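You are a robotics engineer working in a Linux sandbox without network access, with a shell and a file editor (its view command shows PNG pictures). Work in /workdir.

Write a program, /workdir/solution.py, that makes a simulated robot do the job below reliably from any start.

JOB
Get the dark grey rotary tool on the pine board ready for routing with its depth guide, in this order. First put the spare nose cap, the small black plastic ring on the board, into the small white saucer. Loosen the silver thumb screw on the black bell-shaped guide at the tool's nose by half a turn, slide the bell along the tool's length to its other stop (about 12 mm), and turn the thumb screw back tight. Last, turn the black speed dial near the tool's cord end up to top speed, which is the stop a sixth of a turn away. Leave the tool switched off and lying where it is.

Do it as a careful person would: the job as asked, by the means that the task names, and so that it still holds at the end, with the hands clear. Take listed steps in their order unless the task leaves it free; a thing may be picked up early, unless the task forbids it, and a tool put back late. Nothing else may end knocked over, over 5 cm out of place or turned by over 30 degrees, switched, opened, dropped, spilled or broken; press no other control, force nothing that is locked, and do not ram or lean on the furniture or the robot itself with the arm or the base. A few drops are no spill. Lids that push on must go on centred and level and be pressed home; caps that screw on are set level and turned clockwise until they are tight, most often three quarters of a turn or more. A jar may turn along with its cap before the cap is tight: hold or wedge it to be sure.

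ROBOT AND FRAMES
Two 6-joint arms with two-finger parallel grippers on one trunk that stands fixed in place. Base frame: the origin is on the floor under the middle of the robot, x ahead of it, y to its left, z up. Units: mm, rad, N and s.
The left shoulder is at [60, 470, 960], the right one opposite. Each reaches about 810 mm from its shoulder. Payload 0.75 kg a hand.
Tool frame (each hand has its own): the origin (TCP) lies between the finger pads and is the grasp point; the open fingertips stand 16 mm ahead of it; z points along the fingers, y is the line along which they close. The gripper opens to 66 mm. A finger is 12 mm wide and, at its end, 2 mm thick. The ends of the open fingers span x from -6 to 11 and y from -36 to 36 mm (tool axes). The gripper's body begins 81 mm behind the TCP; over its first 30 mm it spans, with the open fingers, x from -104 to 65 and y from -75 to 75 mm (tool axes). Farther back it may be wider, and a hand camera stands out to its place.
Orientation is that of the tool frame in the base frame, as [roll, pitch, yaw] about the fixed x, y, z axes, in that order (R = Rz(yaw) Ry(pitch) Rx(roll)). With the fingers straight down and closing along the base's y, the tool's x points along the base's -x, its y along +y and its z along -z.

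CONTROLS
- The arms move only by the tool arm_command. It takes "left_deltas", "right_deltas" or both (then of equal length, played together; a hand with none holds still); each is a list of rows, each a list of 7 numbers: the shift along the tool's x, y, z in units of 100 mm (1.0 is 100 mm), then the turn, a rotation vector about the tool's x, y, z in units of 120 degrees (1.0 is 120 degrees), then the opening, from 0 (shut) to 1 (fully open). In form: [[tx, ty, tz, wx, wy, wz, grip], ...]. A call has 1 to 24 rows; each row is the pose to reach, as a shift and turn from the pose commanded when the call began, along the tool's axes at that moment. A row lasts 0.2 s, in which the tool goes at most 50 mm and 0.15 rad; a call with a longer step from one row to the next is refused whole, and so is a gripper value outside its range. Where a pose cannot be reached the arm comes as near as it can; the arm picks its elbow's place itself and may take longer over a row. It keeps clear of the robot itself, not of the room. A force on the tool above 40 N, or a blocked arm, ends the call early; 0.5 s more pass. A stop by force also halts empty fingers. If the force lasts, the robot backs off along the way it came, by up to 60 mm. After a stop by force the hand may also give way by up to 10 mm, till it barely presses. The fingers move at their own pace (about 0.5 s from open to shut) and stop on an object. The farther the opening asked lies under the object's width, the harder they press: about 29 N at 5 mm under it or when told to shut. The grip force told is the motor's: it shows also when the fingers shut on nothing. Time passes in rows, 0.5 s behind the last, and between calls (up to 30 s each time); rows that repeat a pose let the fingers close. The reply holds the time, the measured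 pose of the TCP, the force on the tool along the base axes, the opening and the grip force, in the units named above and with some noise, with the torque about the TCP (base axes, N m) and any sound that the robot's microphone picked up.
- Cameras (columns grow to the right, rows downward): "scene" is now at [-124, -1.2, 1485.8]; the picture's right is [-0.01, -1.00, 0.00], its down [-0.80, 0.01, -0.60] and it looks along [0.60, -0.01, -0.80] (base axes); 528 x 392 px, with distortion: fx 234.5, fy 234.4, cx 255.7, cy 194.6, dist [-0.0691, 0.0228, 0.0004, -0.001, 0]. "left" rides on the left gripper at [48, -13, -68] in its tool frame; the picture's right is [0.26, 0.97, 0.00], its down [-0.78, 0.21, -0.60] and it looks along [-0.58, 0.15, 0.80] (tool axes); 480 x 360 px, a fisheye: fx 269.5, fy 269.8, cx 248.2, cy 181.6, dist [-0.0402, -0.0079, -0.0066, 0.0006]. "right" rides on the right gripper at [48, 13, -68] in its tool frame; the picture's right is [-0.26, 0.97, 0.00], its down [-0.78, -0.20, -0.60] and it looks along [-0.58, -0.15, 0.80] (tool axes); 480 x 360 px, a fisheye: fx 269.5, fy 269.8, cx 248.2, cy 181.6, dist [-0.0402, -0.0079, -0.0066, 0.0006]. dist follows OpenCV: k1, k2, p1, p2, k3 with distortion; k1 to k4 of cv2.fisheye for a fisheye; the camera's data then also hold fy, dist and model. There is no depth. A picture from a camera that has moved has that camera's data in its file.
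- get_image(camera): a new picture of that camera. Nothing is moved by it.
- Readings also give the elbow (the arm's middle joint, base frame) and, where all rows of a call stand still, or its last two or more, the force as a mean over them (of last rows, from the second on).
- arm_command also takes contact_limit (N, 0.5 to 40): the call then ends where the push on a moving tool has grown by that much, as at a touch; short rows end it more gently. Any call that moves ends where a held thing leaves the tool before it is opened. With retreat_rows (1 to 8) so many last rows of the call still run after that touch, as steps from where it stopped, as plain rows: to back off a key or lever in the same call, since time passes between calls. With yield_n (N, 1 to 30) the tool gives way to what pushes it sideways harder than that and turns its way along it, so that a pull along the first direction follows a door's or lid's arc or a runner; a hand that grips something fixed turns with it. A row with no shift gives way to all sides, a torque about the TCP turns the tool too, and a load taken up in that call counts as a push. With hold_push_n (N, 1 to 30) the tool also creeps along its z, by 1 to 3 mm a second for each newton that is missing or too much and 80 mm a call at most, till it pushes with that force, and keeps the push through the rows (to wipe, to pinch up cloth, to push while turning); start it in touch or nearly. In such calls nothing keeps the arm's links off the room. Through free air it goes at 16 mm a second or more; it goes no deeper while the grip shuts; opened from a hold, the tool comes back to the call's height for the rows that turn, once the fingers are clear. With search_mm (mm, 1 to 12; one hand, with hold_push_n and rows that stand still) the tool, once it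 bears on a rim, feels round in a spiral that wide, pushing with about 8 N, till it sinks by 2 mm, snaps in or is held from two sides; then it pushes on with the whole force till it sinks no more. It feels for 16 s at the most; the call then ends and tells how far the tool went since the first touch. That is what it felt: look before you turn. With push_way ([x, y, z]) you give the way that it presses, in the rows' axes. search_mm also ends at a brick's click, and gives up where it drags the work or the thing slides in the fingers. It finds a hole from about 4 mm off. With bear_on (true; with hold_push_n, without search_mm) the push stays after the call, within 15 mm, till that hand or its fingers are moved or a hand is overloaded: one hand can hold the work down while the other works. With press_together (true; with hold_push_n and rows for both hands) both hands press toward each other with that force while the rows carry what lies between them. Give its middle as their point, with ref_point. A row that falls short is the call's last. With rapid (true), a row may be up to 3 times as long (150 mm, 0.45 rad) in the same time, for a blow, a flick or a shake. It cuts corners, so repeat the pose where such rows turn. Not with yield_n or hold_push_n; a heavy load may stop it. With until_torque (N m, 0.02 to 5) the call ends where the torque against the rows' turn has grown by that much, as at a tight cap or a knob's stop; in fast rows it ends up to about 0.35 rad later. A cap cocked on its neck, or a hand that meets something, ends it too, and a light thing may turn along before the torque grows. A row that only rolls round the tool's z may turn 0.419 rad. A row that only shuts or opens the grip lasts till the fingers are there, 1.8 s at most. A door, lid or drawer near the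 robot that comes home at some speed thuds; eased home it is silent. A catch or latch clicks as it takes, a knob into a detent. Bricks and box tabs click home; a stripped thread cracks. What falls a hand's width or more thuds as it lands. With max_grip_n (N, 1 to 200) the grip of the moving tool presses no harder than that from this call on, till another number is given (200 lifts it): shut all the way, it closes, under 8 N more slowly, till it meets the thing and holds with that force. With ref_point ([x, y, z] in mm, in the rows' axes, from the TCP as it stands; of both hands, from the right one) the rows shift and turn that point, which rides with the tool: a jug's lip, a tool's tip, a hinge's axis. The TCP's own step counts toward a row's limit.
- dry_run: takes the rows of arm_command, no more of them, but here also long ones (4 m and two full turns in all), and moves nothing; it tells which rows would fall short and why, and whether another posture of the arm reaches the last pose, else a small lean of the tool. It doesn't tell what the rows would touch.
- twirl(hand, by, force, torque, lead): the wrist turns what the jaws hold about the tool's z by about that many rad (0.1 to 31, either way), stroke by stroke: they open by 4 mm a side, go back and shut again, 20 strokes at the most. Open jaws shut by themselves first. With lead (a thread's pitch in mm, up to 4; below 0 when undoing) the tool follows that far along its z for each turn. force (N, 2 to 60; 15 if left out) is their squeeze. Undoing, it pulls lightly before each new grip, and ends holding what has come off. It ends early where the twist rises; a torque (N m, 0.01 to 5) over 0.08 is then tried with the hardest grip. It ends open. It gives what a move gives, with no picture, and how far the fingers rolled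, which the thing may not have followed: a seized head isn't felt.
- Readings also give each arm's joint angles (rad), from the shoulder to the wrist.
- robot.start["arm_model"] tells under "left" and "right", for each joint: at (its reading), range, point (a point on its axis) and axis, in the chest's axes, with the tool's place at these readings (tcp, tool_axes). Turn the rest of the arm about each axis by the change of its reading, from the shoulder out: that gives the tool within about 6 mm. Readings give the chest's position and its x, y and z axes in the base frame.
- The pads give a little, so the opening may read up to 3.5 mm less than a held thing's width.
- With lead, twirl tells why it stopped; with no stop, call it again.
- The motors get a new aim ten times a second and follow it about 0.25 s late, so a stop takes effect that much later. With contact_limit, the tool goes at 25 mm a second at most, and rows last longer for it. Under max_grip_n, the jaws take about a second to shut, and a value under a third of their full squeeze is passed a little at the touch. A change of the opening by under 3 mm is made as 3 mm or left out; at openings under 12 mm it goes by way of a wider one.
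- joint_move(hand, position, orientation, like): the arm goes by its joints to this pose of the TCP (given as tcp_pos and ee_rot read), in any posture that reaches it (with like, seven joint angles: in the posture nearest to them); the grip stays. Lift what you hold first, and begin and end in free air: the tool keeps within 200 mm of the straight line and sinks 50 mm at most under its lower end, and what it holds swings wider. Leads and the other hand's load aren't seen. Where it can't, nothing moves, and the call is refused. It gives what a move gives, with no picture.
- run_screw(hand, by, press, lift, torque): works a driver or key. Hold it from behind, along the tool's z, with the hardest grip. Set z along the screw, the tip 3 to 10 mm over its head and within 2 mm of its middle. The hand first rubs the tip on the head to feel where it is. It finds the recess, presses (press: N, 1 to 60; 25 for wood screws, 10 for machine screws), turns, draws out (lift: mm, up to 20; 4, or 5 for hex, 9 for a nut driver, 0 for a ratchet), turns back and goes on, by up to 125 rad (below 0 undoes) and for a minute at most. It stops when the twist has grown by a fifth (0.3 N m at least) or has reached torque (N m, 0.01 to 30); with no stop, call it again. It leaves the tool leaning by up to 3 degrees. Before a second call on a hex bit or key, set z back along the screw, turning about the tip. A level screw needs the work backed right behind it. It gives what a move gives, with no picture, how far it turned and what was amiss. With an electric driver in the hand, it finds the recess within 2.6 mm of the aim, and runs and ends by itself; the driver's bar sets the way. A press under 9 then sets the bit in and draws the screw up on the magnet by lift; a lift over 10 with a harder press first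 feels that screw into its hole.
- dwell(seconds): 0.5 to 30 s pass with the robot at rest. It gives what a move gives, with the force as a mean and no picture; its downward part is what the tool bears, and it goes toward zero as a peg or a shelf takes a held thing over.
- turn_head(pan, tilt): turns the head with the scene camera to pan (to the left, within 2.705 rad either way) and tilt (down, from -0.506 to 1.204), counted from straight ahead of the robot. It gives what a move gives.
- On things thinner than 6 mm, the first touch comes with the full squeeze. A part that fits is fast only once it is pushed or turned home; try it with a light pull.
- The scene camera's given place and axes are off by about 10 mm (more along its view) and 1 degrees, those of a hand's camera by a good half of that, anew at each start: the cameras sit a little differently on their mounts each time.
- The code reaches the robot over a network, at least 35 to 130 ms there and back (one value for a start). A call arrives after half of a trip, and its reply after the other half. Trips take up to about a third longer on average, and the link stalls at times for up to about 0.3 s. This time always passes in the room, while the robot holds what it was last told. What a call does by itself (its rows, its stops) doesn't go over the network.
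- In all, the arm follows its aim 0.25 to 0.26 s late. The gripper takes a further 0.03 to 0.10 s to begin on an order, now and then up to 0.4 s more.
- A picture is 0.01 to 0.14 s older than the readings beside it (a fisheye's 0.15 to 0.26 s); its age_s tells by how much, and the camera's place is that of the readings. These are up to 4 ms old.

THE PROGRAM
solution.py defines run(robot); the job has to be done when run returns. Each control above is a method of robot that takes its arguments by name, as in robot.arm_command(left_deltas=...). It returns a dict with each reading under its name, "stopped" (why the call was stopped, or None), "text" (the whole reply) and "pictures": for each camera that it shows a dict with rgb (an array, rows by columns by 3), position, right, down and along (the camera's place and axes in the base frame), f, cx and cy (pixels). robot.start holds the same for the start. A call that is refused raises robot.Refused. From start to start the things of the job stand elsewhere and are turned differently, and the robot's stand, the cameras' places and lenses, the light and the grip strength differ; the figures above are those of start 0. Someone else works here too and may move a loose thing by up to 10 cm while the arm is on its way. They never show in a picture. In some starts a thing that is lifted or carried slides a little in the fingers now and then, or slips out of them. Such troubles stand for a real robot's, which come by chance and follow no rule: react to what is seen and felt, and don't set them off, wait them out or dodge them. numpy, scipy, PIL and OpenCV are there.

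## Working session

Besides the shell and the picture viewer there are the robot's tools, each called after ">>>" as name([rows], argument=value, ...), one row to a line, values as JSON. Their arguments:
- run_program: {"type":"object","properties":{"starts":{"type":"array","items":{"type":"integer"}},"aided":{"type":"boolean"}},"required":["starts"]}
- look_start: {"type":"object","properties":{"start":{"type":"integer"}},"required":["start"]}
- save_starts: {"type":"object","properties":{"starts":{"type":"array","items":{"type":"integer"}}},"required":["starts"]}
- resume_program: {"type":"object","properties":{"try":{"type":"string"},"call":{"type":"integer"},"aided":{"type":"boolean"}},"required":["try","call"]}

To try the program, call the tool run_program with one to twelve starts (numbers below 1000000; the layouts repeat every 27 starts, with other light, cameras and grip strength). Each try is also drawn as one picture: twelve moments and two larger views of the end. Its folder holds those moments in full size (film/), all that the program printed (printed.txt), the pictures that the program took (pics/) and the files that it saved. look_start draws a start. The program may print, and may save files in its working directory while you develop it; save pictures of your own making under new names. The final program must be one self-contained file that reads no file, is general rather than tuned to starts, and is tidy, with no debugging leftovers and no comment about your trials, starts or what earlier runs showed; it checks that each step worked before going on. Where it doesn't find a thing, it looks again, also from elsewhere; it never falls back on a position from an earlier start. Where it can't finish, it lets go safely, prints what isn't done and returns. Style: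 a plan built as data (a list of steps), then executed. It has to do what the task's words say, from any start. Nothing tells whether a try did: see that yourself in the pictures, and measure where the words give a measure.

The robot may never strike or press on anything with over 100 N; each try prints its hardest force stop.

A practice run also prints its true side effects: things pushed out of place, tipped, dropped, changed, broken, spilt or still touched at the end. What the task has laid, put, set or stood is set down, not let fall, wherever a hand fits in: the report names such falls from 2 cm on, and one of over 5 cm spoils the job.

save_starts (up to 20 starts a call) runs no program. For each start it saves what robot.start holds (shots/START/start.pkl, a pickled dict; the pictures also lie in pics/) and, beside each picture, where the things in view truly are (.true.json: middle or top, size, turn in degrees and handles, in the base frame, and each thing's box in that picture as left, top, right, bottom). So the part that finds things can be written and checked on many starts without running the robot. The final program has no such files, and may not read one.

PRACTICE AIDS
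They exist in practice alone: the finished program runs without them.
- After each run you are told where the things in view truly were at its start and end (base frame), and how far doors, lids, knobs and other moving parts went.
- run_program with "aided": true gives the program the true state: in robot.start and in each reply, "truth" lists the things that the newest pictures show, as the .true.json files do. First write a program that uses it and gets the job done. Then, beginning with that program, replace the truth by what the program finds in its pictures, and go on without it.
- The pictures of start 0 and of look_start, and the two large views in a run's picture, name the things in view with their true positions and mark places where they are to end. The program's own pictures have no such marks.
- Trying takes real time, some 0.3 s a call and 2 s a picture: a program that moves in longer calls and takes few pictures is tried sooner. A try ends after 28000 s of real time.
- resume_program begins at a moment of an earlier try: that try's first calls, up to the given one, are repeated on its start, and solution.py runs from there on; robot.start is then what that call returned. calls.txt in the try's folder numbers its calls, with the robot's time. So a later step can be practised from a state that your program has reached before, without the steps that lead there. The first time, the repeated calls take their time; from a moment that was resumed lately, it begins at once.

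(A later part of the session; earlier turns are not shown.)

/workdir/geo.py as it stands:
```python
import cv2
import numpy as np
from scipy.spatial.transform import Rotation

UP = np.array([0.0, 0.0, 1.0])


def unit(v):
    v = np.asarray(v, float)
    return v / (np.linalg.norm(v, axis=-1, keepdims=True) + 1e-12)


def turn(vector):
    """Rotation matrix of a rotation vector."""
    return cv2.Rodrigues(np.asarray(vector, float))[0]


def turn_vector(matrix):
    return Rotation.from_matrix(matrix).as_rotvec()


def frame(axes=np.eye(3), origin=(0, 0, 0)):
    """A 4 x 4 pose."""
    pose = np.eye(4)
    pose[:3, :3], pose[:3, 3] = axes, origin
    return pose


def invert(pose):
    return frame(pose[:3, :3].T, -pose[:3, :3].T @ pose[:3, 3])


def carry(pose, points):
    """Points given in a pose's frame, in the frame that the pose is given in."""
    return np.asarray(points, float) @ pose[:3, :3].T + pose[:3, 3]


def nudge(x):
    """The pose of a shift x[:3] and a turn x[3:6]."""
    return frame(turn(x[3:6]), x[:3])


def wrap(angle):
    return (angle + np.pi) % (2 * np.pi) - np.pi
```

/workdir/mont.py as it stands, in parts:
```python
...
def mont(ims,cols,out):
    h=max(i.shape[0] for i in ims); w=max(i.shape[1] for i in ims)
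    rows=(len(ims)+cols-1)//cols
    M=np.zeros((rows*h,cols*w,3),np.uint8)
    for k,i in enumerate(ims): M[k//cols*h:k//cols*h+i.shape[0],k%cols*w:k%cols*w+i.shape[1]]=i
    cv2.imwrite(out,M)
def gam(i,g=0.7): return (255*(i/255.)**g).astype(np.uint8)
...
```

```bash
cd /workdir && ls -la && cat mk.sh build.py last.sh && wc -l *.py
```

```text
total 216
drwxr-xr-x  7 agent agent  4096 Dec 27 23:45 .
drwxr-xr-x 22 root  root   4096 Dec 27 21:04 ..
-rw-r--r--  1 agent agent   722 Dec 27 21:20 an2.py
-rw-r--r--  1 agent agent 10436 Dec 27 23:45 arm.py
-rw-r--r--  1 agent agent  2178 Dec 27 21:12 base.py
-rw-r--r--  1 agent agent   238 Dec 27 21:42 build.py
-rw-r--r--  1 agent agent   886 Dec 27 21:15 cam.py
-rw-r--r--  1 agent agent   890 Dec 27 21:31 crop.py
-rw-r--r--  1 agent agent  2033 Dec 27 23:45 dev.py
-rw-r--r--  1 agent agent  1112 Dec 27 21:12 e1.py
-rw-r--r--  1 agent agent   899 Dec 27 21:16 e2.py
-rw-r--r--  1 agent agent  1755 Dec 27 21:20 e3.py
-rw-r--r--  1 agent agent  2655 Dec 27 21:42 e4.py
-rw-r--r--  1 agent agent  2678 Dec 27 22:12 e5.py
-rw-r--r--  1 agent agent  1189 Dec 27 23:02 e6.py
-rw-r--r--  1 agent agent  4021 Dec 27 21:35 fingfit.py
-rw-r--r--  1 agent agent  1011 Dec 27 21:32 geo.py
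-rw-r--r--  1 agent agent  1421 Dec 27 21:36 hand.py
-rw-r--r--  1 agent agent  8069 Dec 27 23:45 job.py
-rw-r--r--  1 agent agent  1522 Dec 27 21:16 kin.py
-rw-r--r--  1 agent agent   210 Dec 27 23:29 last.sh
-rw-r--r--  1 agent agent    70 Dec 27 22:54 mk.sh
-rw-r--r--  1 agent agent   709 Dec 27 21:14 mont.py
-rw-r--r--  1 agent agent   817 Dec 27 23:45 ov.py
drwxr-xr-x  2 agent agent  4096 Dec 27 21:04 pics
-rw-r--r--  1 agent agent  3170 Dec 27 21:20 rig.py
drwxr-xr-x 17 agent agent  4096 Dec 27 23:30 runs
-rw-r--r--  1 agent agent  6344 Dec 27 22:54 shapes.py
drwxr-xr-x 32 agent agent  4096 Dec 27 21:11 shots
-rw-r--r--  1 agent agent 38085 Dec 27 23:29 solution.py
drwxr-xr-x  3 agent agent  4096 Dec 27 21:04 start0
-rw-r--r--  1 agent agent  1322 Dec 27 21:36 t.py
-rw-r--r--  1 agent agent   861 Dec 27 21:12 tab.py
-rw-r--r--  1 agent agent  5125 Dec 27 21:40 toolG.pkl
-rw-r--r--  1 agent agent  7042 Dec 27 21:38 toolfit.py
drwxr-xr-x  2 agent agent  4096 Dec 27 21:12 v
-rw-r--r--  1 agent agent  9016 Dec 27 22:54 vis.py
python3 build.py geo.py vis.py hand.py shapes.py arm.py dev.py job.py
import sys,re
out=[]
for f in sys.argv[1:]:
    s=open(f).read()
    s=re.sub(r'^from (geo|vis|hand|shapes|arm|dev|find|job) import \*\n','',s,flags=re.M)
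    out.append(s.strip('\n')+'\n')
open('solution.py','w').write('\n\n'.join(out))
# usage: last.sh [grep pattern]  - printed.txt of the newest run
d=$(ls -d runs/* | sort | tail -${2:-1})
for r in $d; do echo "== $r"; grep -v '^$' $r/printed.txt | grep -E "${1:-.}" | cut -c1-${3:-170}; done
    14 an2.py
   219 arm.py
    42 base.py
     7 build.py
    18 cam.py
    15 crop.py
    32 dev.py
    18 e1.py
    16 e2.py
    44 e3.py
    54 e4.py
    51 e5.py
    23 e6.py
    66 fingfit.py
    44 geo.py
    36 hand.py
   176 job.py
    32 kin.py
    14 mont.py
    16 ov.py
    55 rig.py
   123 shapes.py
   827 solution.py
    16 t.py
    10 tab.py
   100 toolfit.py
   199 vis.py
  2267 total
```

```bash
cd /workdir && cat geo.py vis.py hand.py
```

```text
import cv2
import numpy as np
from scipy.spatial.transform import Rotation

UP = np.array([0.0, 0.0, 1.0])


def unit(v):
    v = np.asarray(v, float)
    return v / (np.linalg.norm(v, axis=-1, keepdims=True) + 1e-12)


def turn(vector):
    """Rotation matrix of a rotation vector."""
    return cv2.Rodrigues(np.asarray(vector, float))[0]


def turn_vector(matrix):
    return Rotation.from_matrix(matrix).as_rotvec()


def frame(axes=np.eye(3), origin=(0, 0, 0)):
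    """A 4 x 4 pose."""
    pose = np.eye(4)
    pose[:3, :3], pose[:3, 3] = axes, origin
    return pose


def invert(pose):
    return frame(pose[:3, :3].T, -pose[:3, :3].T @ pose[:3, 3])


def carry(pose, points):
    """Points given in a pose's frame, in the frame that the pose is given in."""
    return np.asarray(points, float) @ pose[:3, :3].T + pose[:3, 3]


def nudge(x):
    """The pose of a shift x[:3] and a turn x[3:6]."""
    return frame(turn(x[3:6]), x[:3])


def wrap(angle):
    return (angle + np.pi) % (2 * np.pi) - np.pi
from geo import *


class Picture:
    """A camera picture with its lens model and the camera's pose as it is read."""

    def __init__(self, data, rgb=None):
        self.rgb = np.asarray(data["rgb"] if rgb is None else rgb, np.float32)
        self.focal = np.array([data["f"], data["fy"]])
        self.centre = np.array([data["cx"], data["cy"]])
        self.dist = np.asarray(data["dist"], float)
        self.fisheye = data["model"] == "fisheye"
        axes = Rotation.from_matrix(np.c_[data["right"], data["down"], data["along"]])
        self.pose = frame(axes.as_matrix(), data["position"])
        self.size = np.array(self.rgb.shape[1::-1])
        smooth = cv2.GaussianBlur(self.rgb, (0, 0), 0.7)
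        self.red, self.blue, self.grey = smooth[..., 0].copy(), smooth[..., 2].copy(), smooth.mean(2)
        self.warmth = (smooth[..., 0] - smooth[..., 2]) / (self.grey + 20)

    def project(self, points):
        """Pixels of points given in the camera's frame."""
        xy, depth, k = points[..., :2], points[..., 2:], self.dist
        if self.fisheye:
            radius = np.linalg.norm(xy, axis=-1, keepdims=True) + 1e-9
            angle = np.minimum(np.arctan2(radius, depth), 1.35)
            flat = xy / radius * angle * np.polyval([k[3], k[2], k[1], k[0], 1], angle ** 2)
        else:
            flat = xy / np.maximum(depth, 1.0)
            r2 = np.minimum((flat ** 2).sum(-1, keepdims=True), 4.0)
            skew = np.array([k[3], k[2]])
            flat = flat * (np.polyval([k[4], k[1], k[0], 1], r2) + 2 * (flat @ skew)[..., None]) + r2 * skew
        return flat * self.focal + self.centre

    def shows(self, pixels, margin=4):
        inside = ((pixels > margin) & (pixels < self.size - 1 - margin)).all(-1)
        if self.fisheye:
            inside &= np.linalg.norm(pixels - self.centre, axis=-1) < 262 - margin
        return inside

    @staticmethod
    def sample(image, pixels):
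        grid = pixels.reshape(len(pixels), -1, 2).astype(np.float32)
        values = cv2.remap(image, grid, None, cv2.INTER_LINEAR, borderMode=cv2.BORDER_REPLICATE)
        return values.reshape(pixels.shape[:-1] + image.shape[2:])


DARK, BRIGHT, EITHER, ORANGE, STRIPE = range(5)


class Outline:
    """Points on a thing's edges: where they are, the edge's way, and what is inside it."""

    def __init__(self):
        self.parts = []

    def add(self, name, kind, points, ways, seen=True):
        count = len(points)
        self.parts.append((points, np.broadcast_to(ways, points.shape), np.full(count, kind),
                           np.full(count, name, object), np.broadcast_to(seen, count)))

    def line(self, name, kind, a, b, count, seen=True):
        a, b = np.array(a, float), np.array(b, float)
        self.add(name, kind, a + (b - a) * (np.arange(count)[:, None] + 0.5) / count, unit(b - a), seen)

    def circle(self, name, kind, centre, radius, count, seen=True):
        """A level circle, seen from above."""
        angle = np.arange(count) * 2 * np.pi / count
        out = np.c_[np.cos(angle), np.sin(angle), 0 * angle]
        self.add(name, kind, np.asarray(centre) + radius * out, np.cross(UP, out), seen)

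    def close(self):
        self.points, self.ways, self.kinds, self.names, self.seen = map(np.concatenate, zip(*self.parts))
        return self

    def in_sight(self):
        return self.seen


def in_picture(picture, view, outline):
    """Pixels and outward normals of an outline; the inside lies left of the edge's way."""
    pixels = picture.project(carry(view, outline.points))
    way = unit(picture.project(carry(view, outline.points + 0.1 * outline.ways)) - pixels)
    return pixels, np.c_[-way[:, 1], way[:, 0]]


def edge_response(picture, spots, normals, kind):
    normal = normals[:, None]
    along = normal[..., ::-1] * [1, -1]

    def at(image, offset):
        return sum(picture.sample(image, spots + offset * normal + s * along) for s in (-1.2, 1.2)) / 2

    def step(image):
        return 4 * (at(image, 1.0) - at(image, -1.0)) / ((at(image, 3.0) + at(image, -3.0)) / 2 + 20)

    if kind == DARK:
        return step(picture.red)
    if kind == BRIGHT:
        return -step(picture.blue)
    if kind == EITHER:
        return abs(step(picture.grey))
    if kind == ORANGE:
        return 4 * (at(picture.warmth, -1.5) - at(picture.warmth, 1.5))
    return 2 * (2 * at(picture.warmth, 0) - at(picture.warmth, -4) - at(picture.warmth, 4))


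def edge_strength(picture, spots, normals, kinds):
    """How well each spot (points x candidates x 2) looks like its kind of edge; about 1 is clear."""
    strength = np.zeros(spots.shape[:2])
    for kind in set(kinds):
        chosen = kinds == kind
        strength[chosen] = edge_response(picture, spots[chosen], normals[chosen], kind)
    return np.maximum(strength, 0)


def find_edges(picture, pixels, normals, kinds, reach):
    """Offset along each normal of the best edge near it, and that edge's strength."""
    offsets = np.arange(-1.5 * reach - 1, 1.5 * reach + 1.01, 0.5)
    strength = edge_strength(picture, pixels[:, None] + offsets[:, None] * normals[:, None], normals, kinds)
    before, here, after = strength[:, :-2], strength[:, 1:-1], strength[:, 2:]
    peaks = np.tanh(here) * (here >= before) * (here > after)
    best = (peaks * np.exp(-0.5 * (offsets[1:-1] / reach) ** 2)).argmax(1)
    rows = np.arange(len(best))
    a, b, c = before[rows, best], here[rows, best], after[rows, best]
    fine = np.clip(0.25 * (a - c) / np.minimum(a - 2 * b + c, -1e-6), -0.25, 0.25)
    return offsets[best + 1] + fine, peaks[rows, best]


class Fit:
    """A model's parameters, moved till its outline lies on the edges of a picture.

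    model(x) gives the thing's pose in the camera's frame and its outline.
    spread tells how far each parameter is expected to lie from its guess.
    """

    def __init__(self, picture, model, guess, spread, hidden=None):
        self.picture, self.model, self.hidden = picture, model, hidden
        self.guess, self.spread = np.array(guess, float), np.array(spread, float)
        self.x, self.score, self.met = self.guess.copy(), 0.0, None

    def look(self):
        view, self.outline = self.model(self.x)
        self.pixels, self.normals = in_picture(self.picture, view, self.outline)
        self.used = self.outline.in_sight() & self.picture.shows(self.pixels)
        if self.hidden is not None:
            self.used &= Picture.sample(self.hidden, self.pixels) == 0
        return self.used.sum() >= 8

    def slopes(self, which=slice(None)):
        """Pixels of shift per spread of each parameter: points x 2 x parameters."""
        columns = []
        for step in np.diag(self.spread * 0.01)[which]:
            view, outline = self.model(self.x + step)
            columns.append((self.picture.project(carry(view, outline.points)) - self.pixels)[self.used] / 0.01)
        return np.stack(columns, -1)

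    def search(self, steps, which=(0, 1, 2)):
        """Tries steps of some parameters and takes the one that meets most edges."""
        if self.look():
            which = list(which)
            shifts = self.slopes(which) @ (steps / self.spread[which]).T
            spots = self.pixels[self.used][:, None] + shifts.transpose(0, 2, 1)
            strength = edge_strength(self.picture, spots, self.normals[self.used], self.outline.kinds[self.used])
            scores = np.tanh(strength).mean(0)
            self.x[which] += steps[scores.argmax()]
            self.score = scores.max()
        return self

    def refine(self, reaches=(6, 4, 3, 2, 2, 1.5)):
        self.met = None
        for reach in reaches:
            if not self.look():
                return self
            normals = self.normals[self.used]
            offsets, strength = find_edges(self.picture, self.pixels[self.used], normals,
                                           self.outline.kinds[self.used], reach)
            slopes = np.einsum("ni,nip->np", normals, self.slopes())
            prior = (self.guess - self.x) / self.spread
            step = np.zeros(len(prior))
            for _ in range(4):
                miss = offsets - slopes @ step
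                weight = strength ** 2 / (1 + (2.5 * miss / reach) ** 2) ** 2
                weighted = slopes.T * weight
                step = np.linalg.solve(weighted @ slopes + np.eye(len(prior)), weighted @ offsets + prior)
            self.x += step * self.spread
        self.miss, self.weight, self.names = miss, weight, self.outline.names[self.used]
        self.met = (abs(miss) < 1.3) & (strength > 0.2)
        return self

    def share(self, *names):
        """The share of the named edges' visible points that were met in the picture."""
        if self.met is None:
            return 0.0
        chosen = np.isin(self.names, names) if names else np.ones(len(self.met), bool)
        return self.met[chosen].sum() / max(chosen.sum(), 6)


def grid(*axes):
    return np.stack(np.meshgrid(*axes, indexing="ij"), -1).reshape(-1, len(axes))
from vis import *

FINGER_TIP = 15.7


def nominal_mount(side):
    """The hand camera's pose in the tool frame, as it is built."""
    s = 1 if side == "left" else -1
    axes = np.array([[0.2569 * s, 0.9664, 0], [-0.7757, 0.2061 * s, -0.5965], [-0.5764, 0.1533 * s, 0.8027]])
    return frame(Rotation.from_matrix(axes.T).as_matrix(), [48, -13 * s, -68])


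def finger_corners(gap, s):
    """The outline of one finger as the hand camera sees it, round its end."""
    return np.array([[19.2, 21.6, -34], [9, 1.25, FINGER_TIP], [9, -0.25, FINGER_TIP],
                     [-1, -0.25, FINGER_TIP], [-21.6, 5.15, -44]]) * [1, s, 1] + [0, s * gap / 2, 0]


def finger_outline(gap):
    outline = Outline()
    for s in (-1, 1):
        corners = finger_corners(gap, s)
        for name, first, count in (("side", 0, 25), ("tip", 2, 12), ("side", 3, 25)):
            a, b = corners[[first, first + 1]][::s]
            margin = 1.5 * unit(b - a)
            outline.line(name, DARK, a + margin, b - margin, count)
    return outline.close()


def fit_mount(picture, side, gap):
    outline = finger_outline(gap)
    fit = Fit(picture, lambda x: (invert(nominal_mount(side) @ nudge(x)), outline),
              np.zeros(6), [3.5, 3.5, 6, 0.007, 0.007, 0.007])
    across = np.arange(-12, 12.1, 1.0)
    fit.search(grid(across, across, np.arange(-18, 18.1, 2.0))).refine()
    return nominal_mount(side) @ nudge(fit.x), fit
```

```bash
cd /workdir && cat shapes.py arm.py
```

```text
from hand import *

# The rotary tool's own frame: x along its axis toward the nose, z toward the side with the
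# controls, the origin on the axis under the thumb screw. The body's figures hold while the
# bell is at its rear stop; as the bell slides out, they fall behind by that much.
NOSE = np.array([1.0, 0.0, 0.0])
BODY = np.array([[-182, 11.0], [-178, 17.8], [-172, 21.7], [-162, 24.1], [-150, 24.8], [-135, 25.3],
                 [-105, 25.4], [-90, 24.9], [-80, 24.4], [-70, 22.8], [-60, 19.6], [-50, 17.3], [-39, 16.1]])
NECK = np.array([[-37, 15.3], [-19, 15.3], [-18, 16.8], [-8, 16.8], [5, 14.0]])
BELL = np.array([[-7, 18.7], [8, 18.7], [29.9, 28.8], [30, 31.5], [33.9, 31.5]])
BELL_TRAVEL = 12.0
SCREW_RADIUS, SCREW_FOOT, SCREW_TOP = 7.4, 27.4, 32.7
DIAL_X, DIAL_RADIUS, DIAL_FOOT, DIAL_TOP = -146.0, 10.5, 24.5, 34.7
AXIS_HEIGHT, AXIS_SLOPE = 30.0, 0.03


def inside_tool(points, slide):
    x, y, z = np.moveaxis(points, -1, 0)
    body = np.interp(x + slide, *np.r_[[[-210, 4], [-183, 7]], BODY, NECK].T, left=0, right=0)
    inside = np.hypot(y, z) < np.maximum(body, np.interp(x, *BELL.T, left=0, right=0))
    for centre, radius, top in ((0, SCREW_RADIUS, SCREW_TOP), (DIAL_X - slide, DIAL_RADIUS, DIAL_TOP)):
        inside |= (np.hypot(x - centre, y) < radius) & (z > 0) & (z < top)
    return inside


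def add_contour(outline, name, kind, eye, points, ways, outward):
    """Adds edge points, with their ways turned so that the inside is opposite to outward."""
    flip = (np.cross(ways, eye - points) * outward).sum(1, keepdims=True) < 0
    outline.add(name, kind, points, np.where(flip, -ways, ways))


def add_flanks(outline, name, eye, profile, count):
    """The two sides, as seen from the eye, of a body turned about the x axis."""
    share = (np.arange(count)[:, None, None] + 0.5) / count
    run = np.diff(profile, axis=0)
    x, radius = (profile[:-1] + share * run).reshape(-1, 2).T
    slope = np.tile(run[:, 1] / run[:, 0], count)
    half = np.arccos(np.clip((radius - slope * (x - eye[0])) / np.hypot(*eye[1:]), -1, 1))
    for angle in np.arctan2(eye[2], eye[1]) + np.array([-half, half]):
        out = np.c_[0 * x, np.cos(angle), np.sin(angle)]
        add_contour(outline, name, DARK, eye, x[:, None] * NOSE + radius[:, None] * out,
                    unit(NOSE + slope[:, None] * out), out)


def add_rectangle(outline, name, kind, front, back, half, height):
    corners = [(front, half, height), (back, half, height), (back, -half, height), (front, -half, height)]
    for k in range(4):
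        outline.line(name, kind, corners[k - 1], corners[k], 5)


def tool_outline(eye, slide):
    """The rotary tool's edges as seen from a point in its own frame."""
    outline = Outline()
    for profile, count in ((BODY, 3), (NECK[:2], 5), (NECK[2:4], 2)):
        add_flanks(outline, "body", eye, profile - [slide, 0], count)
    add_flanks(outline, "bell", eye, BELL[:2], 5)
    angle = np.arange(40) * 2 * np.pi / 40
    out = np.c_[0 * angle, np.cos(angle), np.sin(angle)]
    for x, radius in BELL[3:]:
        add_contour(outline, "bell", DARK, eye, x * NOSE + radius * out, np.cross(NOSE, out), out)
    contours = sum(len(part[0]) for part in outline.parts)
    outline.add("stripe", STRIPE, (-80.2 - slide) * NOSE + 25 * out, np.cross(NOSE, out),
                out @ unit(eye * [0, 1, 1]) > 0.5)
    outline.line("stripe", STRIPE, (-129.5 - slide, 0, 24.7), (-133.5 - slide, 0, 24.7), 4)
    outline.circle("screw", BRIGHT, [0, 0, SCREW_TOP], SCREW_RADIUS, 32)
    outline.circle("screw", EITHER, [0, 0, SCREW_FOOT], SCREW_RADIUS, 24)
    outline.circle("button", BRIGHT, [-29.8 - slide, 0, 20.1], 3.5, 16)
    outline.circle("dial", EITHER, [DIAL_X - slide, 0, DIAL_TOP], DIAL_RADIUS, 32)
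    outline.circle("dial", DARK, [DIAL_X - slide, 0, DIAL_FOOT], DIAL_RADIUS, 24)
    add_rectangle(outline, "switch", ORANGE, -103.9 - slide, -120.1 - slide, 6.8, 27.7)
    add_rectangle(outline, "boss", EITHER, 12.7, -6.6, 6.5, 23.7)
    outline.close()

    def in_sight():
        sight = unit(eye - outline.points)
        spots = outline.points + 0.7 * unit(np.cross(outline.ways, sight))
        spots[contours:] = outline.points[contours:] + 0.3 * UP
        steps = np.r_[-np.arange(1, 60, 2.5), np.arange(2, 60, 2.5)]
        blocked = inside_tool(spots[:, None] + steps[:, None] * sight[:, None], slide)
        blocked[contours:, steps < 0] = False
        return outline.seen & ~blocked.any(1)

    outline.in_sight = in_sight
    return outline


def finger_mask(picture, mount, gap):
    """The part of a hand camera's picture that its own fingers cover."""
    mask = np.zeros(picture.grey.shape, np.uint8)
    for s in (-1, 1):
        c = finger_corners(gap, s)
        c[0], c[4] = c[1] + 1.45 * (c[0] - c[1]), c[3] + 1.6 * (c[4] - c[3])
        edge = np.concatenate([np.linspace(a, b, 12) for a, b in zip(c, c[1:])])
        pixels = picture.project(carry(invert(mount), edge))
        border = [[pixels[-1, 0], 900], [2000 * s, 900], [2000 * s, pixels[0, 1]]]
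        cv2.fillPoly(mask, [np.int32(np.r_[pixels, border])], 1)
    return cv2.dilate(mask, np.ones((9, 9), np.uint8))


def shifted_view(view, pivot, x):
    """A thing's pose in the camera's frame, turned by x[3:6] about a point of it and shifted by x[:3]."""
    return frame(origin=x[:3]) @ view @ frame(turn(x[3:6]), pivot) @ frame(origin=-pivot)


def fit_tool(picture, view, slide, pivot, doubt, swings=(0,), sliding=False):
    """Fits the rotary tool, guessed to within doubt (mm) at pivot and swung by one of swings, to a picture."""
    pivot = np.asarray(pivot, float)

    def model(x):
        moved = shifted_view(view, pivot, x)
        return moved, tool_outline(invert(moved)[:3, 3], x[6])

    across = np.linspace(-2 * doubt, 2 * doubt, int(3 * doubt) | 1)
    steps = grid(across, across, [-doubt, 0, doubt])
    spread = [doubt] * 3 + [min(0.007 * doubt, 0.06)] * 3 + [3 if sliding else 0.01]
    fits = [Fit(picture, model, [0] * 5 + [swing, slide], spread, picture.hidden).search(steps) for swing in swings]
    fit = max(fits, key=lambda fit: fit.score)
    if doubt > 4:
        fit.refine((12, 8, 6, 4))
    if sliding:
        fit.refine((4, 3)).search(np.arange(-1, BELL_TRAVEL + 1.1, 0.5)[:, None] - fit.x[6], [6])
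        fit.guess[6] = fit.x[6]
    return fit.refine((5, 3, 2, 1.5))
from shapes import *

JOINTS = [0, 1, 3, 4, 5, 6]
ROW_TURN = np.radians(120)
FULL_GAP = 66.0
STRAIGHTEST_ELBOW = 0.36


class Trouble(Exception):
    """A step could not be done."""


class Chain:
    """One arm's kinematics, from the model that the robot gives."""

    def __init__(self, start, side):
        model = start["arm_model"][side]
        chest = frame(Rotation.from_matrix(np.array(start["chest axes"]).T).as_matrix(), start["chest position"])
        self.home, self.limits = np.array(model["at"])[JOINTS], np.array(model["range"])[JOINTS]
        self.limits = self.limits + [0.06, -0.06]
        self.limits[2, 0] = STRAIGHTEST_ELBOW
        self.points = carry(chest, np.array(model["point"])[JOINTS])
        self.axes = unit(np.array(model["axis"])[JOINTS]) @ chest[:3, :3].T
        self.tool = chest @ frame(Rotation.from_matrix(np.array(model["tool_axes"]).T).as_matrix(), model["tcp"])
        self.shoulder = self.points[1]

    def solve(self, q):
        """The tool's pose at these joint angles, and its Jacobian."""
        pose, axes, points = np.eye(4), [], []
        for axis, point, angle in zip(self.axes, self.points, q - self.home):
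            axes.append(pose[:3, :3] @ axis)
            points.append(carry(pose, point))
            rotation = turn(axis * angle)
            pose = pose @ frame(rotation, point - rotation @ point)
        pose = pose @ self.tool
        return pose, np.r_[np.cross(axes, pose[:3, 3] - points).T, np.transpose(axes)]

    def pose(self, q):
        return self.solve(q)[0]

    def joints(self, pose, q, bounded=True):
        """Joint angles near q for a pose, and by how much (mm) they miss it."""
        q, scale = np.array(q, float), np.array([1, 1, 1, 200, 200, 200.0])
        for _ in range(40):
            now, jacobian = self.solve(q)
            miss = np.r_[pose[:3, 3] - now[:3, 3], turn_vector(pose[:3, :3] @ now[:3, :3].T)] * scale
            if np.linalg.norm(miss) < 0.01:
                break
            jacobian = jacobian * scale[:, None]
            step = np.linalg.solve(jacobian.T @ jacobian + 4 * np.eye(6), jacobian.T @ miss)
            q += step * min(1, 0.3 / abs(step).max())
            if bounded:
                q = np.clip(q, *self.limits.T)
        return q, np.linalg.norm(miss)

    def finely(self, q, own, place, across):
        """Joint angles that put a point of the hand at a place and close the fingers along across.

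        The shoulder, which sticks and jumps, stays as it is; the hand pitches a little instead.
        """
        q, free = np.array(q, float), [0, 2, 3, 4, 5]
        for _ in range(6):
            pose, jacobian = self.solve(q)
            lever, closing = pose[:3, :3] @ own, pose[:3, 1]
            slopes = np.r_[jacobian[:3] + np.cross(jacobian[3:].T, lever).T,
                           100 * np.cross(jacobian[3:].T, closing).T][:, free]
            miss = np.r_[place - pose[:3, 3] - lever, 100 * (across - closing)]
            q[free] += np.linalg.solve(slopes.T @ slopes + 4 * np.eye(5), slopes.T @ miss)
        return q

    def bearing(self, point):
        """The compass direction from the shoulder to a point."""
        return np.arctan2(point[1] - self.shoulder[1], point[0] - self.shoulder[0])

    def reach(self, pose):
        """Joint angles for a pose with the elbow up, or None where it is out of reach."""
        swing = wrap(self.bearing(pose[:3, 3]) - self.bearing(self.tool[:3, 3])) * self.axes[0, 2]
        q = np.array([self.home[0] + swing, 0.7, 0.9, 0, 1.3, 0])
        rest = self.pose(q)[:3, :3].T @ pose[:3, :3]
        q[5] = np.arctan2(rest[1, 0] - rest[0, 1], rest[0, 0] + rest[1, 1]) * np.sign(self.axes[5] @ self.tool[:3, 2])
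        q, miss = self.joints(pose, q)
        return q if miss < 0.5 else None


def hand_axes(facing, lean=0.0, toward=0.0):
    """Fingers down and the camera looking toward facing; then the fingers leaned toward a direction."""
    upright = turn(facing * UP) @ np.diag([-1.0, 1, -1])
    return turn(lean * np.array([np.sin(toward), -np.cos(toward), 0])) @ upright


def hand_at(axes, point, own=(0, 0, FINGER_TIP)):
    """The hand's pose that puts one of its own points, by default between the fingertips, at a place."""
    return frame(axes, np.asarray(point) - axes @ own)


class Arm:
    """One arm, steered by its joints so that their sag and friction can be allowed for."""

    def __init__(self, rig, side):
        self.rig, self.side = rig, side
        self.chain = Chain(rig.robot.start, side)
        self.mount = nominal_mount(side)
        self.opening = 1.0
        self.aim = None

    def reading(self, name):
        return self.rig.state[f"{self.side}_{name}"]

    @property
    def gap(self):
        return self.reading("finger_gap")

    @property
    def pose(self):
        return frame(Rotation.from_euler("xyz", self.reading("ee_rot")).as_matrix(), self.reading("tcp_pos"))

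    @property
    def q(self):
        """The joint angles, from their coarse readings and the finer one of the tool's pose."""
        q, read = np.array(self.reading("joint angles"))[JOINTS], self.pose
        pose, jacobian = self.chain.solve(q)
        weight = np.array([1, 1, 1, 600, 600, 600.0])
        miss = np.r_[read[:3, 3] - pose[:3, 3], turn_vector(read[:3, :3] @ pose[:3, :3].T)] * weight
        jacobian = jacobian * weight[:, None]
        return q + np.linalg.solve(jacobian.T @ jacobian + 400.0 ** 2 * np.eye(6), jacobian.T @ miss)

    def lag(self, q, way):
        """How far the aim has to lead each joint while it turns the given way (-1 to 1)."""
        load = np.linalg.norm((carry(self.chain.pose(q), [0, 0, -150]) - self.chain.shoulder)[:2]) / 540
        sag = np.array([0, -0.024 * load, -0.002, 0, 0, 0])
        return sag + way * np.array([0.003, 0.015 * load, 0.004, 0.003, 0.004, 0.005])

    def take_over(self):
        """Gives the arm an absolute aim where it stands, so that the aim is known from here on."""
        q = self.q
        self.aim = q + self.lag(q, 0)
        pose = self.chain.pose(self.aim)
        self.rig.call("joint_move", hand=self.side, position=pose[:3, 3].tolist(),
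                      orientation=Rotation.from_matrix(pose[:3, :3]).as_euler("xyz").tolist(),
                      like=list(self.reading("joint angles")))

    def play(self, aims, **options):
        """Sends joint aims as rows; tells why the robot stopped, if it did."""
        for first in range(0, len(aims), 24):
            batch, base = aims[first:first + 24], invert(self.chain.pose(self.aim))
            steps = [base @ self.chain.pose(aim) for aim in batch]
            rows = [[*(step[:3, 3] / 100).tolist(), *(turn_vector(step[:3, :3]) / ROW_TURN).tolist(),
                     float(self.opening)] for step in steps]
            stopped = self.rig.call("arm_command", **{f"{self.side}_deltas": rows}, **options)["stopped"]
            self.aim = batch[-1].copy()
            if stopped:
                self.take_over()
                return stopped
        return None

    def follow(self, path, rest=1, **options):
        """Leads the joints along a path of joint angles that begins where they stand."""
        path, aims, way = np.array(path), [], np.zeros(6)
        for before, q in zip(path, path[1:]):
            way = np.where(abs(q - before) > 3e-4, np.sign(q - before), way)
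            aims.append(q + self.lag(q, way))
        stopped = self.play(aims + aims[-1:] * rest, **options)
        self.rig.trace(self, path, way)
        return stopped

    def line(self, goal, pace):
        """Joint angles along a straight way of the fingertips to the goal's joint angles."""
        start = self.q
        tips = [carry(self.chain.pose(q), [0, 0, FINGER_TIP]) for q in (start, goal)]
        twist = abs(goal - start)
        count = int(np.ceil(max(np.linalg.norm(tips[1] - tips[0]) / pace,
                                (twist[5] + twist[0] + twist[3] + abs((goal - start)[[1, 2, 4]].sum())) / 0.11, 2)))
        path = [start]
        for share in np.arange(1, count + 1) / count:
            q = start + share * (goal - start)
            wanted = hand_at(self.chain.pose(q)[:3, :3], tips[0] + share * (tips[1] - tips[0]))
            path.append(self.chain.joints(wanted, q)[0])
        return path

    def move(self, pose, pace=22.0, rest=1, **options):
        goal = self.chain.reach(pose)
        if goal is None:
            raise Trouble(f"the {self.side} hand cannot reach {np.round(pose[:3, 3])}")
        return self.follow(self.line(goal, pace), rest, **options)

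    def grip(self, gap, rest=2, **options):
        self.opening = gap / FULL_GAP
        return self.play([self.aim] * rest, **options)

    def glide(self, own, places, acrosses, **options):
        """Leads a point of the hand finely through places, with the fingers closing along acrosses."""
        path = [self.q]
        for place, across in zip(places, acrosses):
            path.append(self.chain.finely(path[-1], own, place, across))
        return self.follow(path, **options)

    def trim(self, own, place, across, within=(0.9, 1.2), tries=8):
        """Corrects the hand in small steps till a point of it is at a place; tells whether it is."""
        before, step, urge = np.zeros(3), np.zeros(6), np.zeros(6)
        for attempt in range(tries + 1):
            q, miss = self.q, place - carry(self.pose, own)
            self.rig.note_miss(miss)
            there = np.hypot(*miss[:2]) < within[0] and abs(miss[2]) < within[1]
            at_ease = abs(self.aim - q - self.lag(q, 0))[1] < 0.007 and across @ self.pose[:3, 1] > 0.9995
            if there and at_ease or attempt == tries:
                return there
            urge = urge + 0.5 * step if np.linalg.norm(miss - before) < 0.6 else np.zeros(6)
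            step, before = self.chain.finely(q, own, carry(self.chain.pose(q), own) + miss, across) - q, miss
            aim = q + step + urge + self.lag(q, np.clip(step / 0.003, -1, 1))
            count = 2 + int(abs(aim - self.aim).max() / 0.05)
            self.play([*np.linspace(self.aim, aim, count + 1)[1:], aim])

    def look(self):
        reply = self.rig.robot.get_image(camera=self.side)
        self.rig.keep(self, reply)
        picture = Picture(reply["pictures"][self.side])
        picture.pose = self.pose @ self.mount
        picture.hidden = finger_mask(picture, self.mount, self.gap)
        return picture
```

```bash
cd /workdir && cat dev.py job.py ov.py mont.py
```

```text
from arm import *
import pickle
np.set_printoptions(precision=1,suppress=True,linewidth=200)
class Rig:
    def __init__(self, robot):
        self.robot, self.state = robot, robot.start
        self.left, self.right = Arm(self, "left"), Arm(self, "right")
        self.pics=[]; self.hist=[]; self.lags=[]; self.T={}
        self.note(robot.start)
    def note(self,r):
        for t in r.get('truth',[]): self.T[t['name']]=t
    def call(self, name, **arguments):
        self.state = getattr(self.robot, name)(**arguments)
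        if self.state['stopped']: print('   STOPPED',self.state['stopped'])
        for k in self.state:
            if 'sound' in k or 'hear' in k: print('   ',k,self.state[k])
        self.note(self.state)
        self.hist.append((name,self.state['time_s'],[(a.q,np.array(a.reading('joint angles'))[JOINTS],a.pose,None if a.aim is None else a.aim.copy()) for a in(self.left,self.right)]))
        return self.state
    def note_miss(self,m): print(' m',m.round(1),end='')
    def trace(self,arm,path,way): self.lags.append((arm.side,path,way,arm.aim.copy(),arm.q))
    def keep(self,arm,reply):
        self.note(reply); self.pics.append([arm.side,dict(reply['pictures'][arm.side]),arm.pose,arm.mount,arm.gap,dict(self.T),None])
    def save(self): pickle.dump((self.pics,self.lags,self.hist),open('log.pkl','wb'))
    def tr(self,tag=''):
        self.call('dwell',seconds=0.5) if 0 else None
        g=lambda n,k:self.T.get(n,{}).get(k)
        ii=lambda v: v and ' '.join('%d'%x for x in v)
        print('>',tag,'t',self.state['time_s'],'| screw',g('depth guide thumb screw','now'),ii(g('depth guide thumb screw','centre')),'roll',(g('depth guide thumb screw','axis') or [0])[0],'bell',g('depth guide bell','now'),'dial',g('rotary tool speed dial','now'),'tool',ii(g('rotary tool','centre')),g('rotary tool','yaw'))
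def true_tool(rig):
    c=np.array(rig.T['rotary tool']['centre']); a=np.radians(rig.T['rotary tool']['yaw']+90)
    R=turn(a*UP)@turn([0,-AXIS_SLOPE,0]); return frame(R,c+R@[110,0,0])
from dev import *

SCREW = np.array([0, 0, 30.0])
PINCH = np.array([3.5, 0, FINGER_TIP - 2.2])


def compass(v):
    return np.arctan2(v[1], v[0])


def heading(angle):
    return np.array([np.cos(angle), np.sin(angle), 0])


def least_lean(arm, point, axes_at, own=(0, 0, FINGER_TIP), first=0, elbow=0.8):
    """The first of the hand's orientations, leaned more and more, that reaches a point with the elbow bent."""
    for lean in np.radians(np.arange(first, 60.0)):
        q = arm.chain.reach(hand_at(axes_at(lean), point, own))
        if q is not None and q[2] > elbow:
            print('   lean',arm.side,np.degrees(lean).round())
            return axes_at(lean)
    raise Trouble(f"the {arm.side} hand cannot reach {np.round(point)}")


def upright(arm, point, facing=None, own=(0, 0, FINGER_TIP)):
    bearing = arm.chain.bearing(point)
    return least_lean(arm, point, lambda lean: hand_axes(bearing if facing is None else facing, lean, bearing), own)


class Job:
    def __init__(self, rig):
        self.rig, self.left, self.right = rig, rig.left, rig.right
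        self.tool, self.slide = true_tool(rig), 0.0

    def spot(self, own):
        return carry(self.tool, own)

    @property
    def dial(self):
        return np.array([DIAL_X - self.slide, 0, 30.5])

    def see(self, arm, pivot=SCREW, doubt=3, sliding=False):
        picture = arm.look()
        view = invert(picture.pose) @ self.tool
        fit = fit_tool(picture, view, self.slide, pivot, doubt, sliding=sliding)
        if fit.share() < 0.6:
            print('  lost', fit.share())
            wide = fit_tool(picture, view, self.slide, pivot, 12, np.radians(np.arange(-15, 16, 3)), sliding)
            wide = fit_tool(picture, wide.model(wide.x)[0], wide.x[6], pivot, 5, sliding=sliding)
            fit = max(fit, wide, key=Fit.share)
        self.tool, self.slide = picture.pose @ fit.model(fit.x)[0], fit.x[6]
        self.rig.pics[-1][6]=(self.tool,self.slide,np.array(pivot))
        k=carry(invert(arm.pose)@self.tool,pivot)
        tips=carry(invert(self.tool)@arm.pose,[[x,s*arm.gap/2,FINGER_TIP] for x in(-1,9) for s in (-1,1)])[:,2]
        print('\n  see',arm.side[0],'d %.1f %.1f slide %.1f share %.2f %.2f'%(np.linalg.norm(fit.x[:3]),np.degrees(np.linalg.norm(fit.x[3:6])),fit.x[6],fit.share(),fit.share('screw')),'in hand',k,'gap',arm.gap,'tipz',tips)
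        return picture

    def calibrate(self, arm):
        S, P = self.spot(SCREW), []
        back = heading(arm.chain.bearing(S))
        for off in (-60 * back + 130 * UP, -40 * back + 100 * UP, -10 * back + 80 * UP):
            arm.move(hand_at(upright(arm, S + off), S + off), rest=2)
            P.append(arm.look())
        pic = Picture(self.rig.pics[-1][1], np.max([p.rgb for p in P], 0))
        arm.mount, f = fit_mount(pic, arm.side, arm.gap)
        print('mount', f.x, f.share())

    def park(self, arm):
        s = 1 if arm.side == "left" else -1
        pose = arm.pose
        pose[:3, 3] -= 50 * unit(pose[:3, 2] - UP)
        arm.move(pose, pace=10)
        place = np.array([380, 330 * s, 980])
        arm.move(hand_at(upright(arm, place), place))

    def come_to(self, arm, part, axes, own, gap):
        arm.opening = gap / FULL_GAP
        way = unit(UP - axes[:, 2])
        for height, pace, doubt in ((55, 22, 10), (25, 8, 5), (11, 4, 3)):
            arm.move(hand_at(axes, self.spot(part) + height * way, own), pace, rest=2)
            self.see(arm, part, doubt)
        arm.move(hand_at(axes, self.spot(part) + 2 * UP, own), pace=2)
        self.see(arm, part)

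    def twist(self, arm, part, width, stroke, strokes, own, torque, force=200, nudge=0.0):
        axes = upright(arm, self.spot(part), own=own)
        self.come_to(arm, part, axes, own, width + 15)
        middle, here = axes[:, 1], 0.0

        def swing(first, last, push=0.0, **options):
            count = int(abs(last - first) / 0.06) + 2
            shares = np.arange(1, count + 1) / count
            axis, place = self.tool[:3, 2], self.spot(part)
            level = unit(middle - axis * (middle @ axis))
            return arm.glide(own, [place + push * min(3 * share, 1) * self.tool[:3, 0] for share in shares],
                             [turn(axis * (first + share * (last - first))) @ level for share in shares], **options)

        def across(angle):
            axis = self.tool[:3, 2]
            return turn(axis * angle) @ unit(middle - axis * (middle @ axis))

        for k in range(strokes):
            swing(here, -stroke / 2)
            self.see(arm, part)
            arm.trim(own, self.spot(part), across(-stroke / 2))
            arm.grip(0, rest=3, max_grip_n=force)
            self.see(arm, part); self.rig.tr('gripped %.0f'%arm.reading('grasp_force'))
            before = compass(arm.pose[:3, 1])
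            stopped = swing(-stroke / 2, stroke / 2, nudge, until_torque=torque)
            rolled = wrap(compass(arm.pose[:3, 1]) - before)
            here = rolled - stroke / 2
            self.rig.tr('turned %.1f M %s gap %.1f'%(np.degrees(rolled), arm.reading('moment')[2],arm.gap)); self.see(arm, part)
            arm.grip(width + 15)
        self.rig.tr('open')
        pose = arm.pose; pose[:3, 3] += 50 * unit(UP - pose[:3, 2])
        arm.move(pose, pace=8, rest=2)
        self.see(arm, SCREW, 5, True)

    def pull_bell(self):
        holder, puller = self.left, self.right
        nose = compass(self.tool[:3, 0])
        body = np.array([-120, 0, 0.0])
        own = np.array([3, 0, 4.0])
        axes = least_lean(holder, self.spot(body), lambda lean: hand_axes(nose + np.pi, lean, nose), own, first=12)
        holder.opening = 1.0
        holder.move(hand_at(axes, self.spot(body) + 95 * UP, own), rest=2)
        self.see(holder, body, 10)
        holder.move(hand_at(axes, self.spot(body) + 50 * UP, own), pace=10, rest=2)
        self.see(holder, body, 5)
        holder.move(hand_at(axes, self.spot(body), own), pace=5)
        holder.trim(own, self.spot(body), axes[:, 1], (1.2, 2.5))
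        self.see(holder, body, 4)
        holder.trim(own, self.spot(body), axes[:, 1], (1.2, 2.5))
        self.rig.tr('before hold')
        holder.grip(0, rest=3, max_grip_n=25)
        self.rig.tr('held gap %.1f'%holder.gap)
        kept = self.tool
        own = np.array([2.5, 0, FINGER_TIP - 6])
        S = self.spot(SCREW)
        side = np.sign(np.sin(puller.chain.bearing(S) - nose - np.pi))
        axes = least_lean(puller, S, lambda lean: turn(side * lean * 0.4 * heading(nose + np.pi)) @ hand_axes(nose, lean, nose + np.pi), own, first=15, elbow=0.7)
        puller.move(hand_at(axes, S + 100 * UP + 60 * heading(nose), own))
        self.come_to(puller, SCREW, axes, own, 34)
        puller.trim(own, self.spot(SCREW), axes[:, 1], (1.2, 1.8))
        puller.grip(0, rest=3, max_grip_n=25)
        self.see(puller, sliding=True); self.rig.tr('gripped')
        start, way = carry(puller.pose, own), self.tool[:3, 0]
        for k in range(3):
            puller.glide(own, [start + (6 * k + d) * way for d in range(1, 7)], [axes[:, 1]] * 6)
            self.see(puller, sliding=True); self.rig.tr('pull')
        puller.grip(34)
        self.see(puller, sliding=True); self.rig.tr('let go')
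        self.park(puller)
        holder.grip(66); self.rig.tr('let go')
        self.tool = kept @ frame(origin=self.slide * NOSE)
        pose = holder.pose; pose[2, 3] += 90
        holder.move(pose, pace=8, rest=2)
        self.see(holder, SCREW, 8, True)


def run(robot):
    rig = Rig(robot)
    try:
        job = Job(rig)
        L, R = rig.left, rig.right
        L.take_over(); R.take_over()
        place = np.array([380, 330, 1000]); L.move(hand_at(upright(L, place), place))
        job.calibrate(R); job.park(R)
        job.calibrate(L); job.see(L, doubt=10)
        job.twist(L, SCREW, 14.8, 0.9, 4, PINCH, 0.07)
        job.pull_bell()
        job.twist(L, SCREW, 14.8, -0.9, 4, PINCH, 0.07, nudge=1.5)
        job.twist(L, job.dial, 21, 0.7, 2, PINCH - [0, 0, 0.5], 0.15)
        job.park(L); rig.tr('end')
    finally:
        rig.save()
from shapes import *
from mont import *
import pickle,sys
np.set_printoptions(precision=1,suppress=True,linewidth=200)
def pic_of(p):
    P=Picture(p[1]); P.pose=p[2]@p[3]; P.hidden=finger_mask(P,p[3],p[4]); return P
def overlay(P,fit,s=2,text='',box=None):
    im=gam(cv2.resize(np.uint8(P.rgb[...,::-1]),None,fx=s,fy=s,interpolation=cv2.INTER_CUBIC),0.6).copy()
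    fit.look(); px=fit.pixels[fit.used]
    off,st=find_edges(P,px,fit.normals[fit.used],fit.outline.kinds[fit.used],1.5)
    for u,o,k in zip(px,off,st):
        c=(0,255,0) if abs(o)<1.3 and k>0.2 else (0,0,255)
        cv2.circle(im,tuple(np.int32(((u+.5)*s-.5)*16)),18,c,-1,cv2.LINE_AA,4)
    if box is not None: im=im[int(box[1]*s):int(box[3]*s),int(box[0]*s):int(box[2]*s)].copy()
    cv2.putText(im,text,(5,15),0,0.5,(0,255,255),1)
    return im
import sys,cv2,numpy as np
def mont(ims,cols,out):
    h=max(i.shape[0] for i in ims); w=max(i.shape[1] for i in ims)
    rows=(len(ims)+cols-1)//cols
    M=np.zeros((rows*h,cols*w,3),np.uint8)
    for k,i in enumerate(ims): M[k//cols*h:k//cols*h+i.shape[0],k%cols*w:k%cols*w+i.shape[1]]=i
    cv2.imwrite(out,M)
def gam(i,g=0.7): return (255*(i/255.)**g).astype(np.uint8)
if __name__=='__main__':
    cols=int(sys.argv[1]); sc=float(sys.argv[2]); ims=[]
    for f in sys.argv[3:]:
        i=gam(cv2.resize(cv2.imread(f),None,fx=sc,fy=sc,interpolation=cv2.INTER_CUBIC if sc>1 else cv2.INTER_AREA))
        cv2.putText(i,f.split('/')[-1],(5,15),0,0.5,(0,255,255),1); ims.append(i)
    mont(ims,cols,'v/a.png')
```

```bash
cd /workdir && ls runs runs/016_start2 && cat > o1.py <<'E'
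from ov import *
pics,lags,hist=pickle.load(open('runs/016_start2/log.pkl','rb'))
ims=[]
for i in map(int,sys.argv[1:]):
    im=gam(np.uint8(pics[i][1]['rgb'])[...,::-1].copy(),0.6); cv2.putText(im,str(i),(5,15),0,0.5,(0,255,255),1); ims.append(im)
mont(ims,3,'v/a.png')
E
python3 o1.py 6 10 12 24 28 34 37 44 57
```

```text
runs:
002_start1
004_start0
005_start0
005_start4
006_start1
007_start1
008_start1
009_start1
010_start1
011_start1
012_start1
013_start0
014_start1
015_start2
016_start2

runs/016_start2:
calls.txt
film
film.png
log.pkl
pics
printed.txt
solution.py
```

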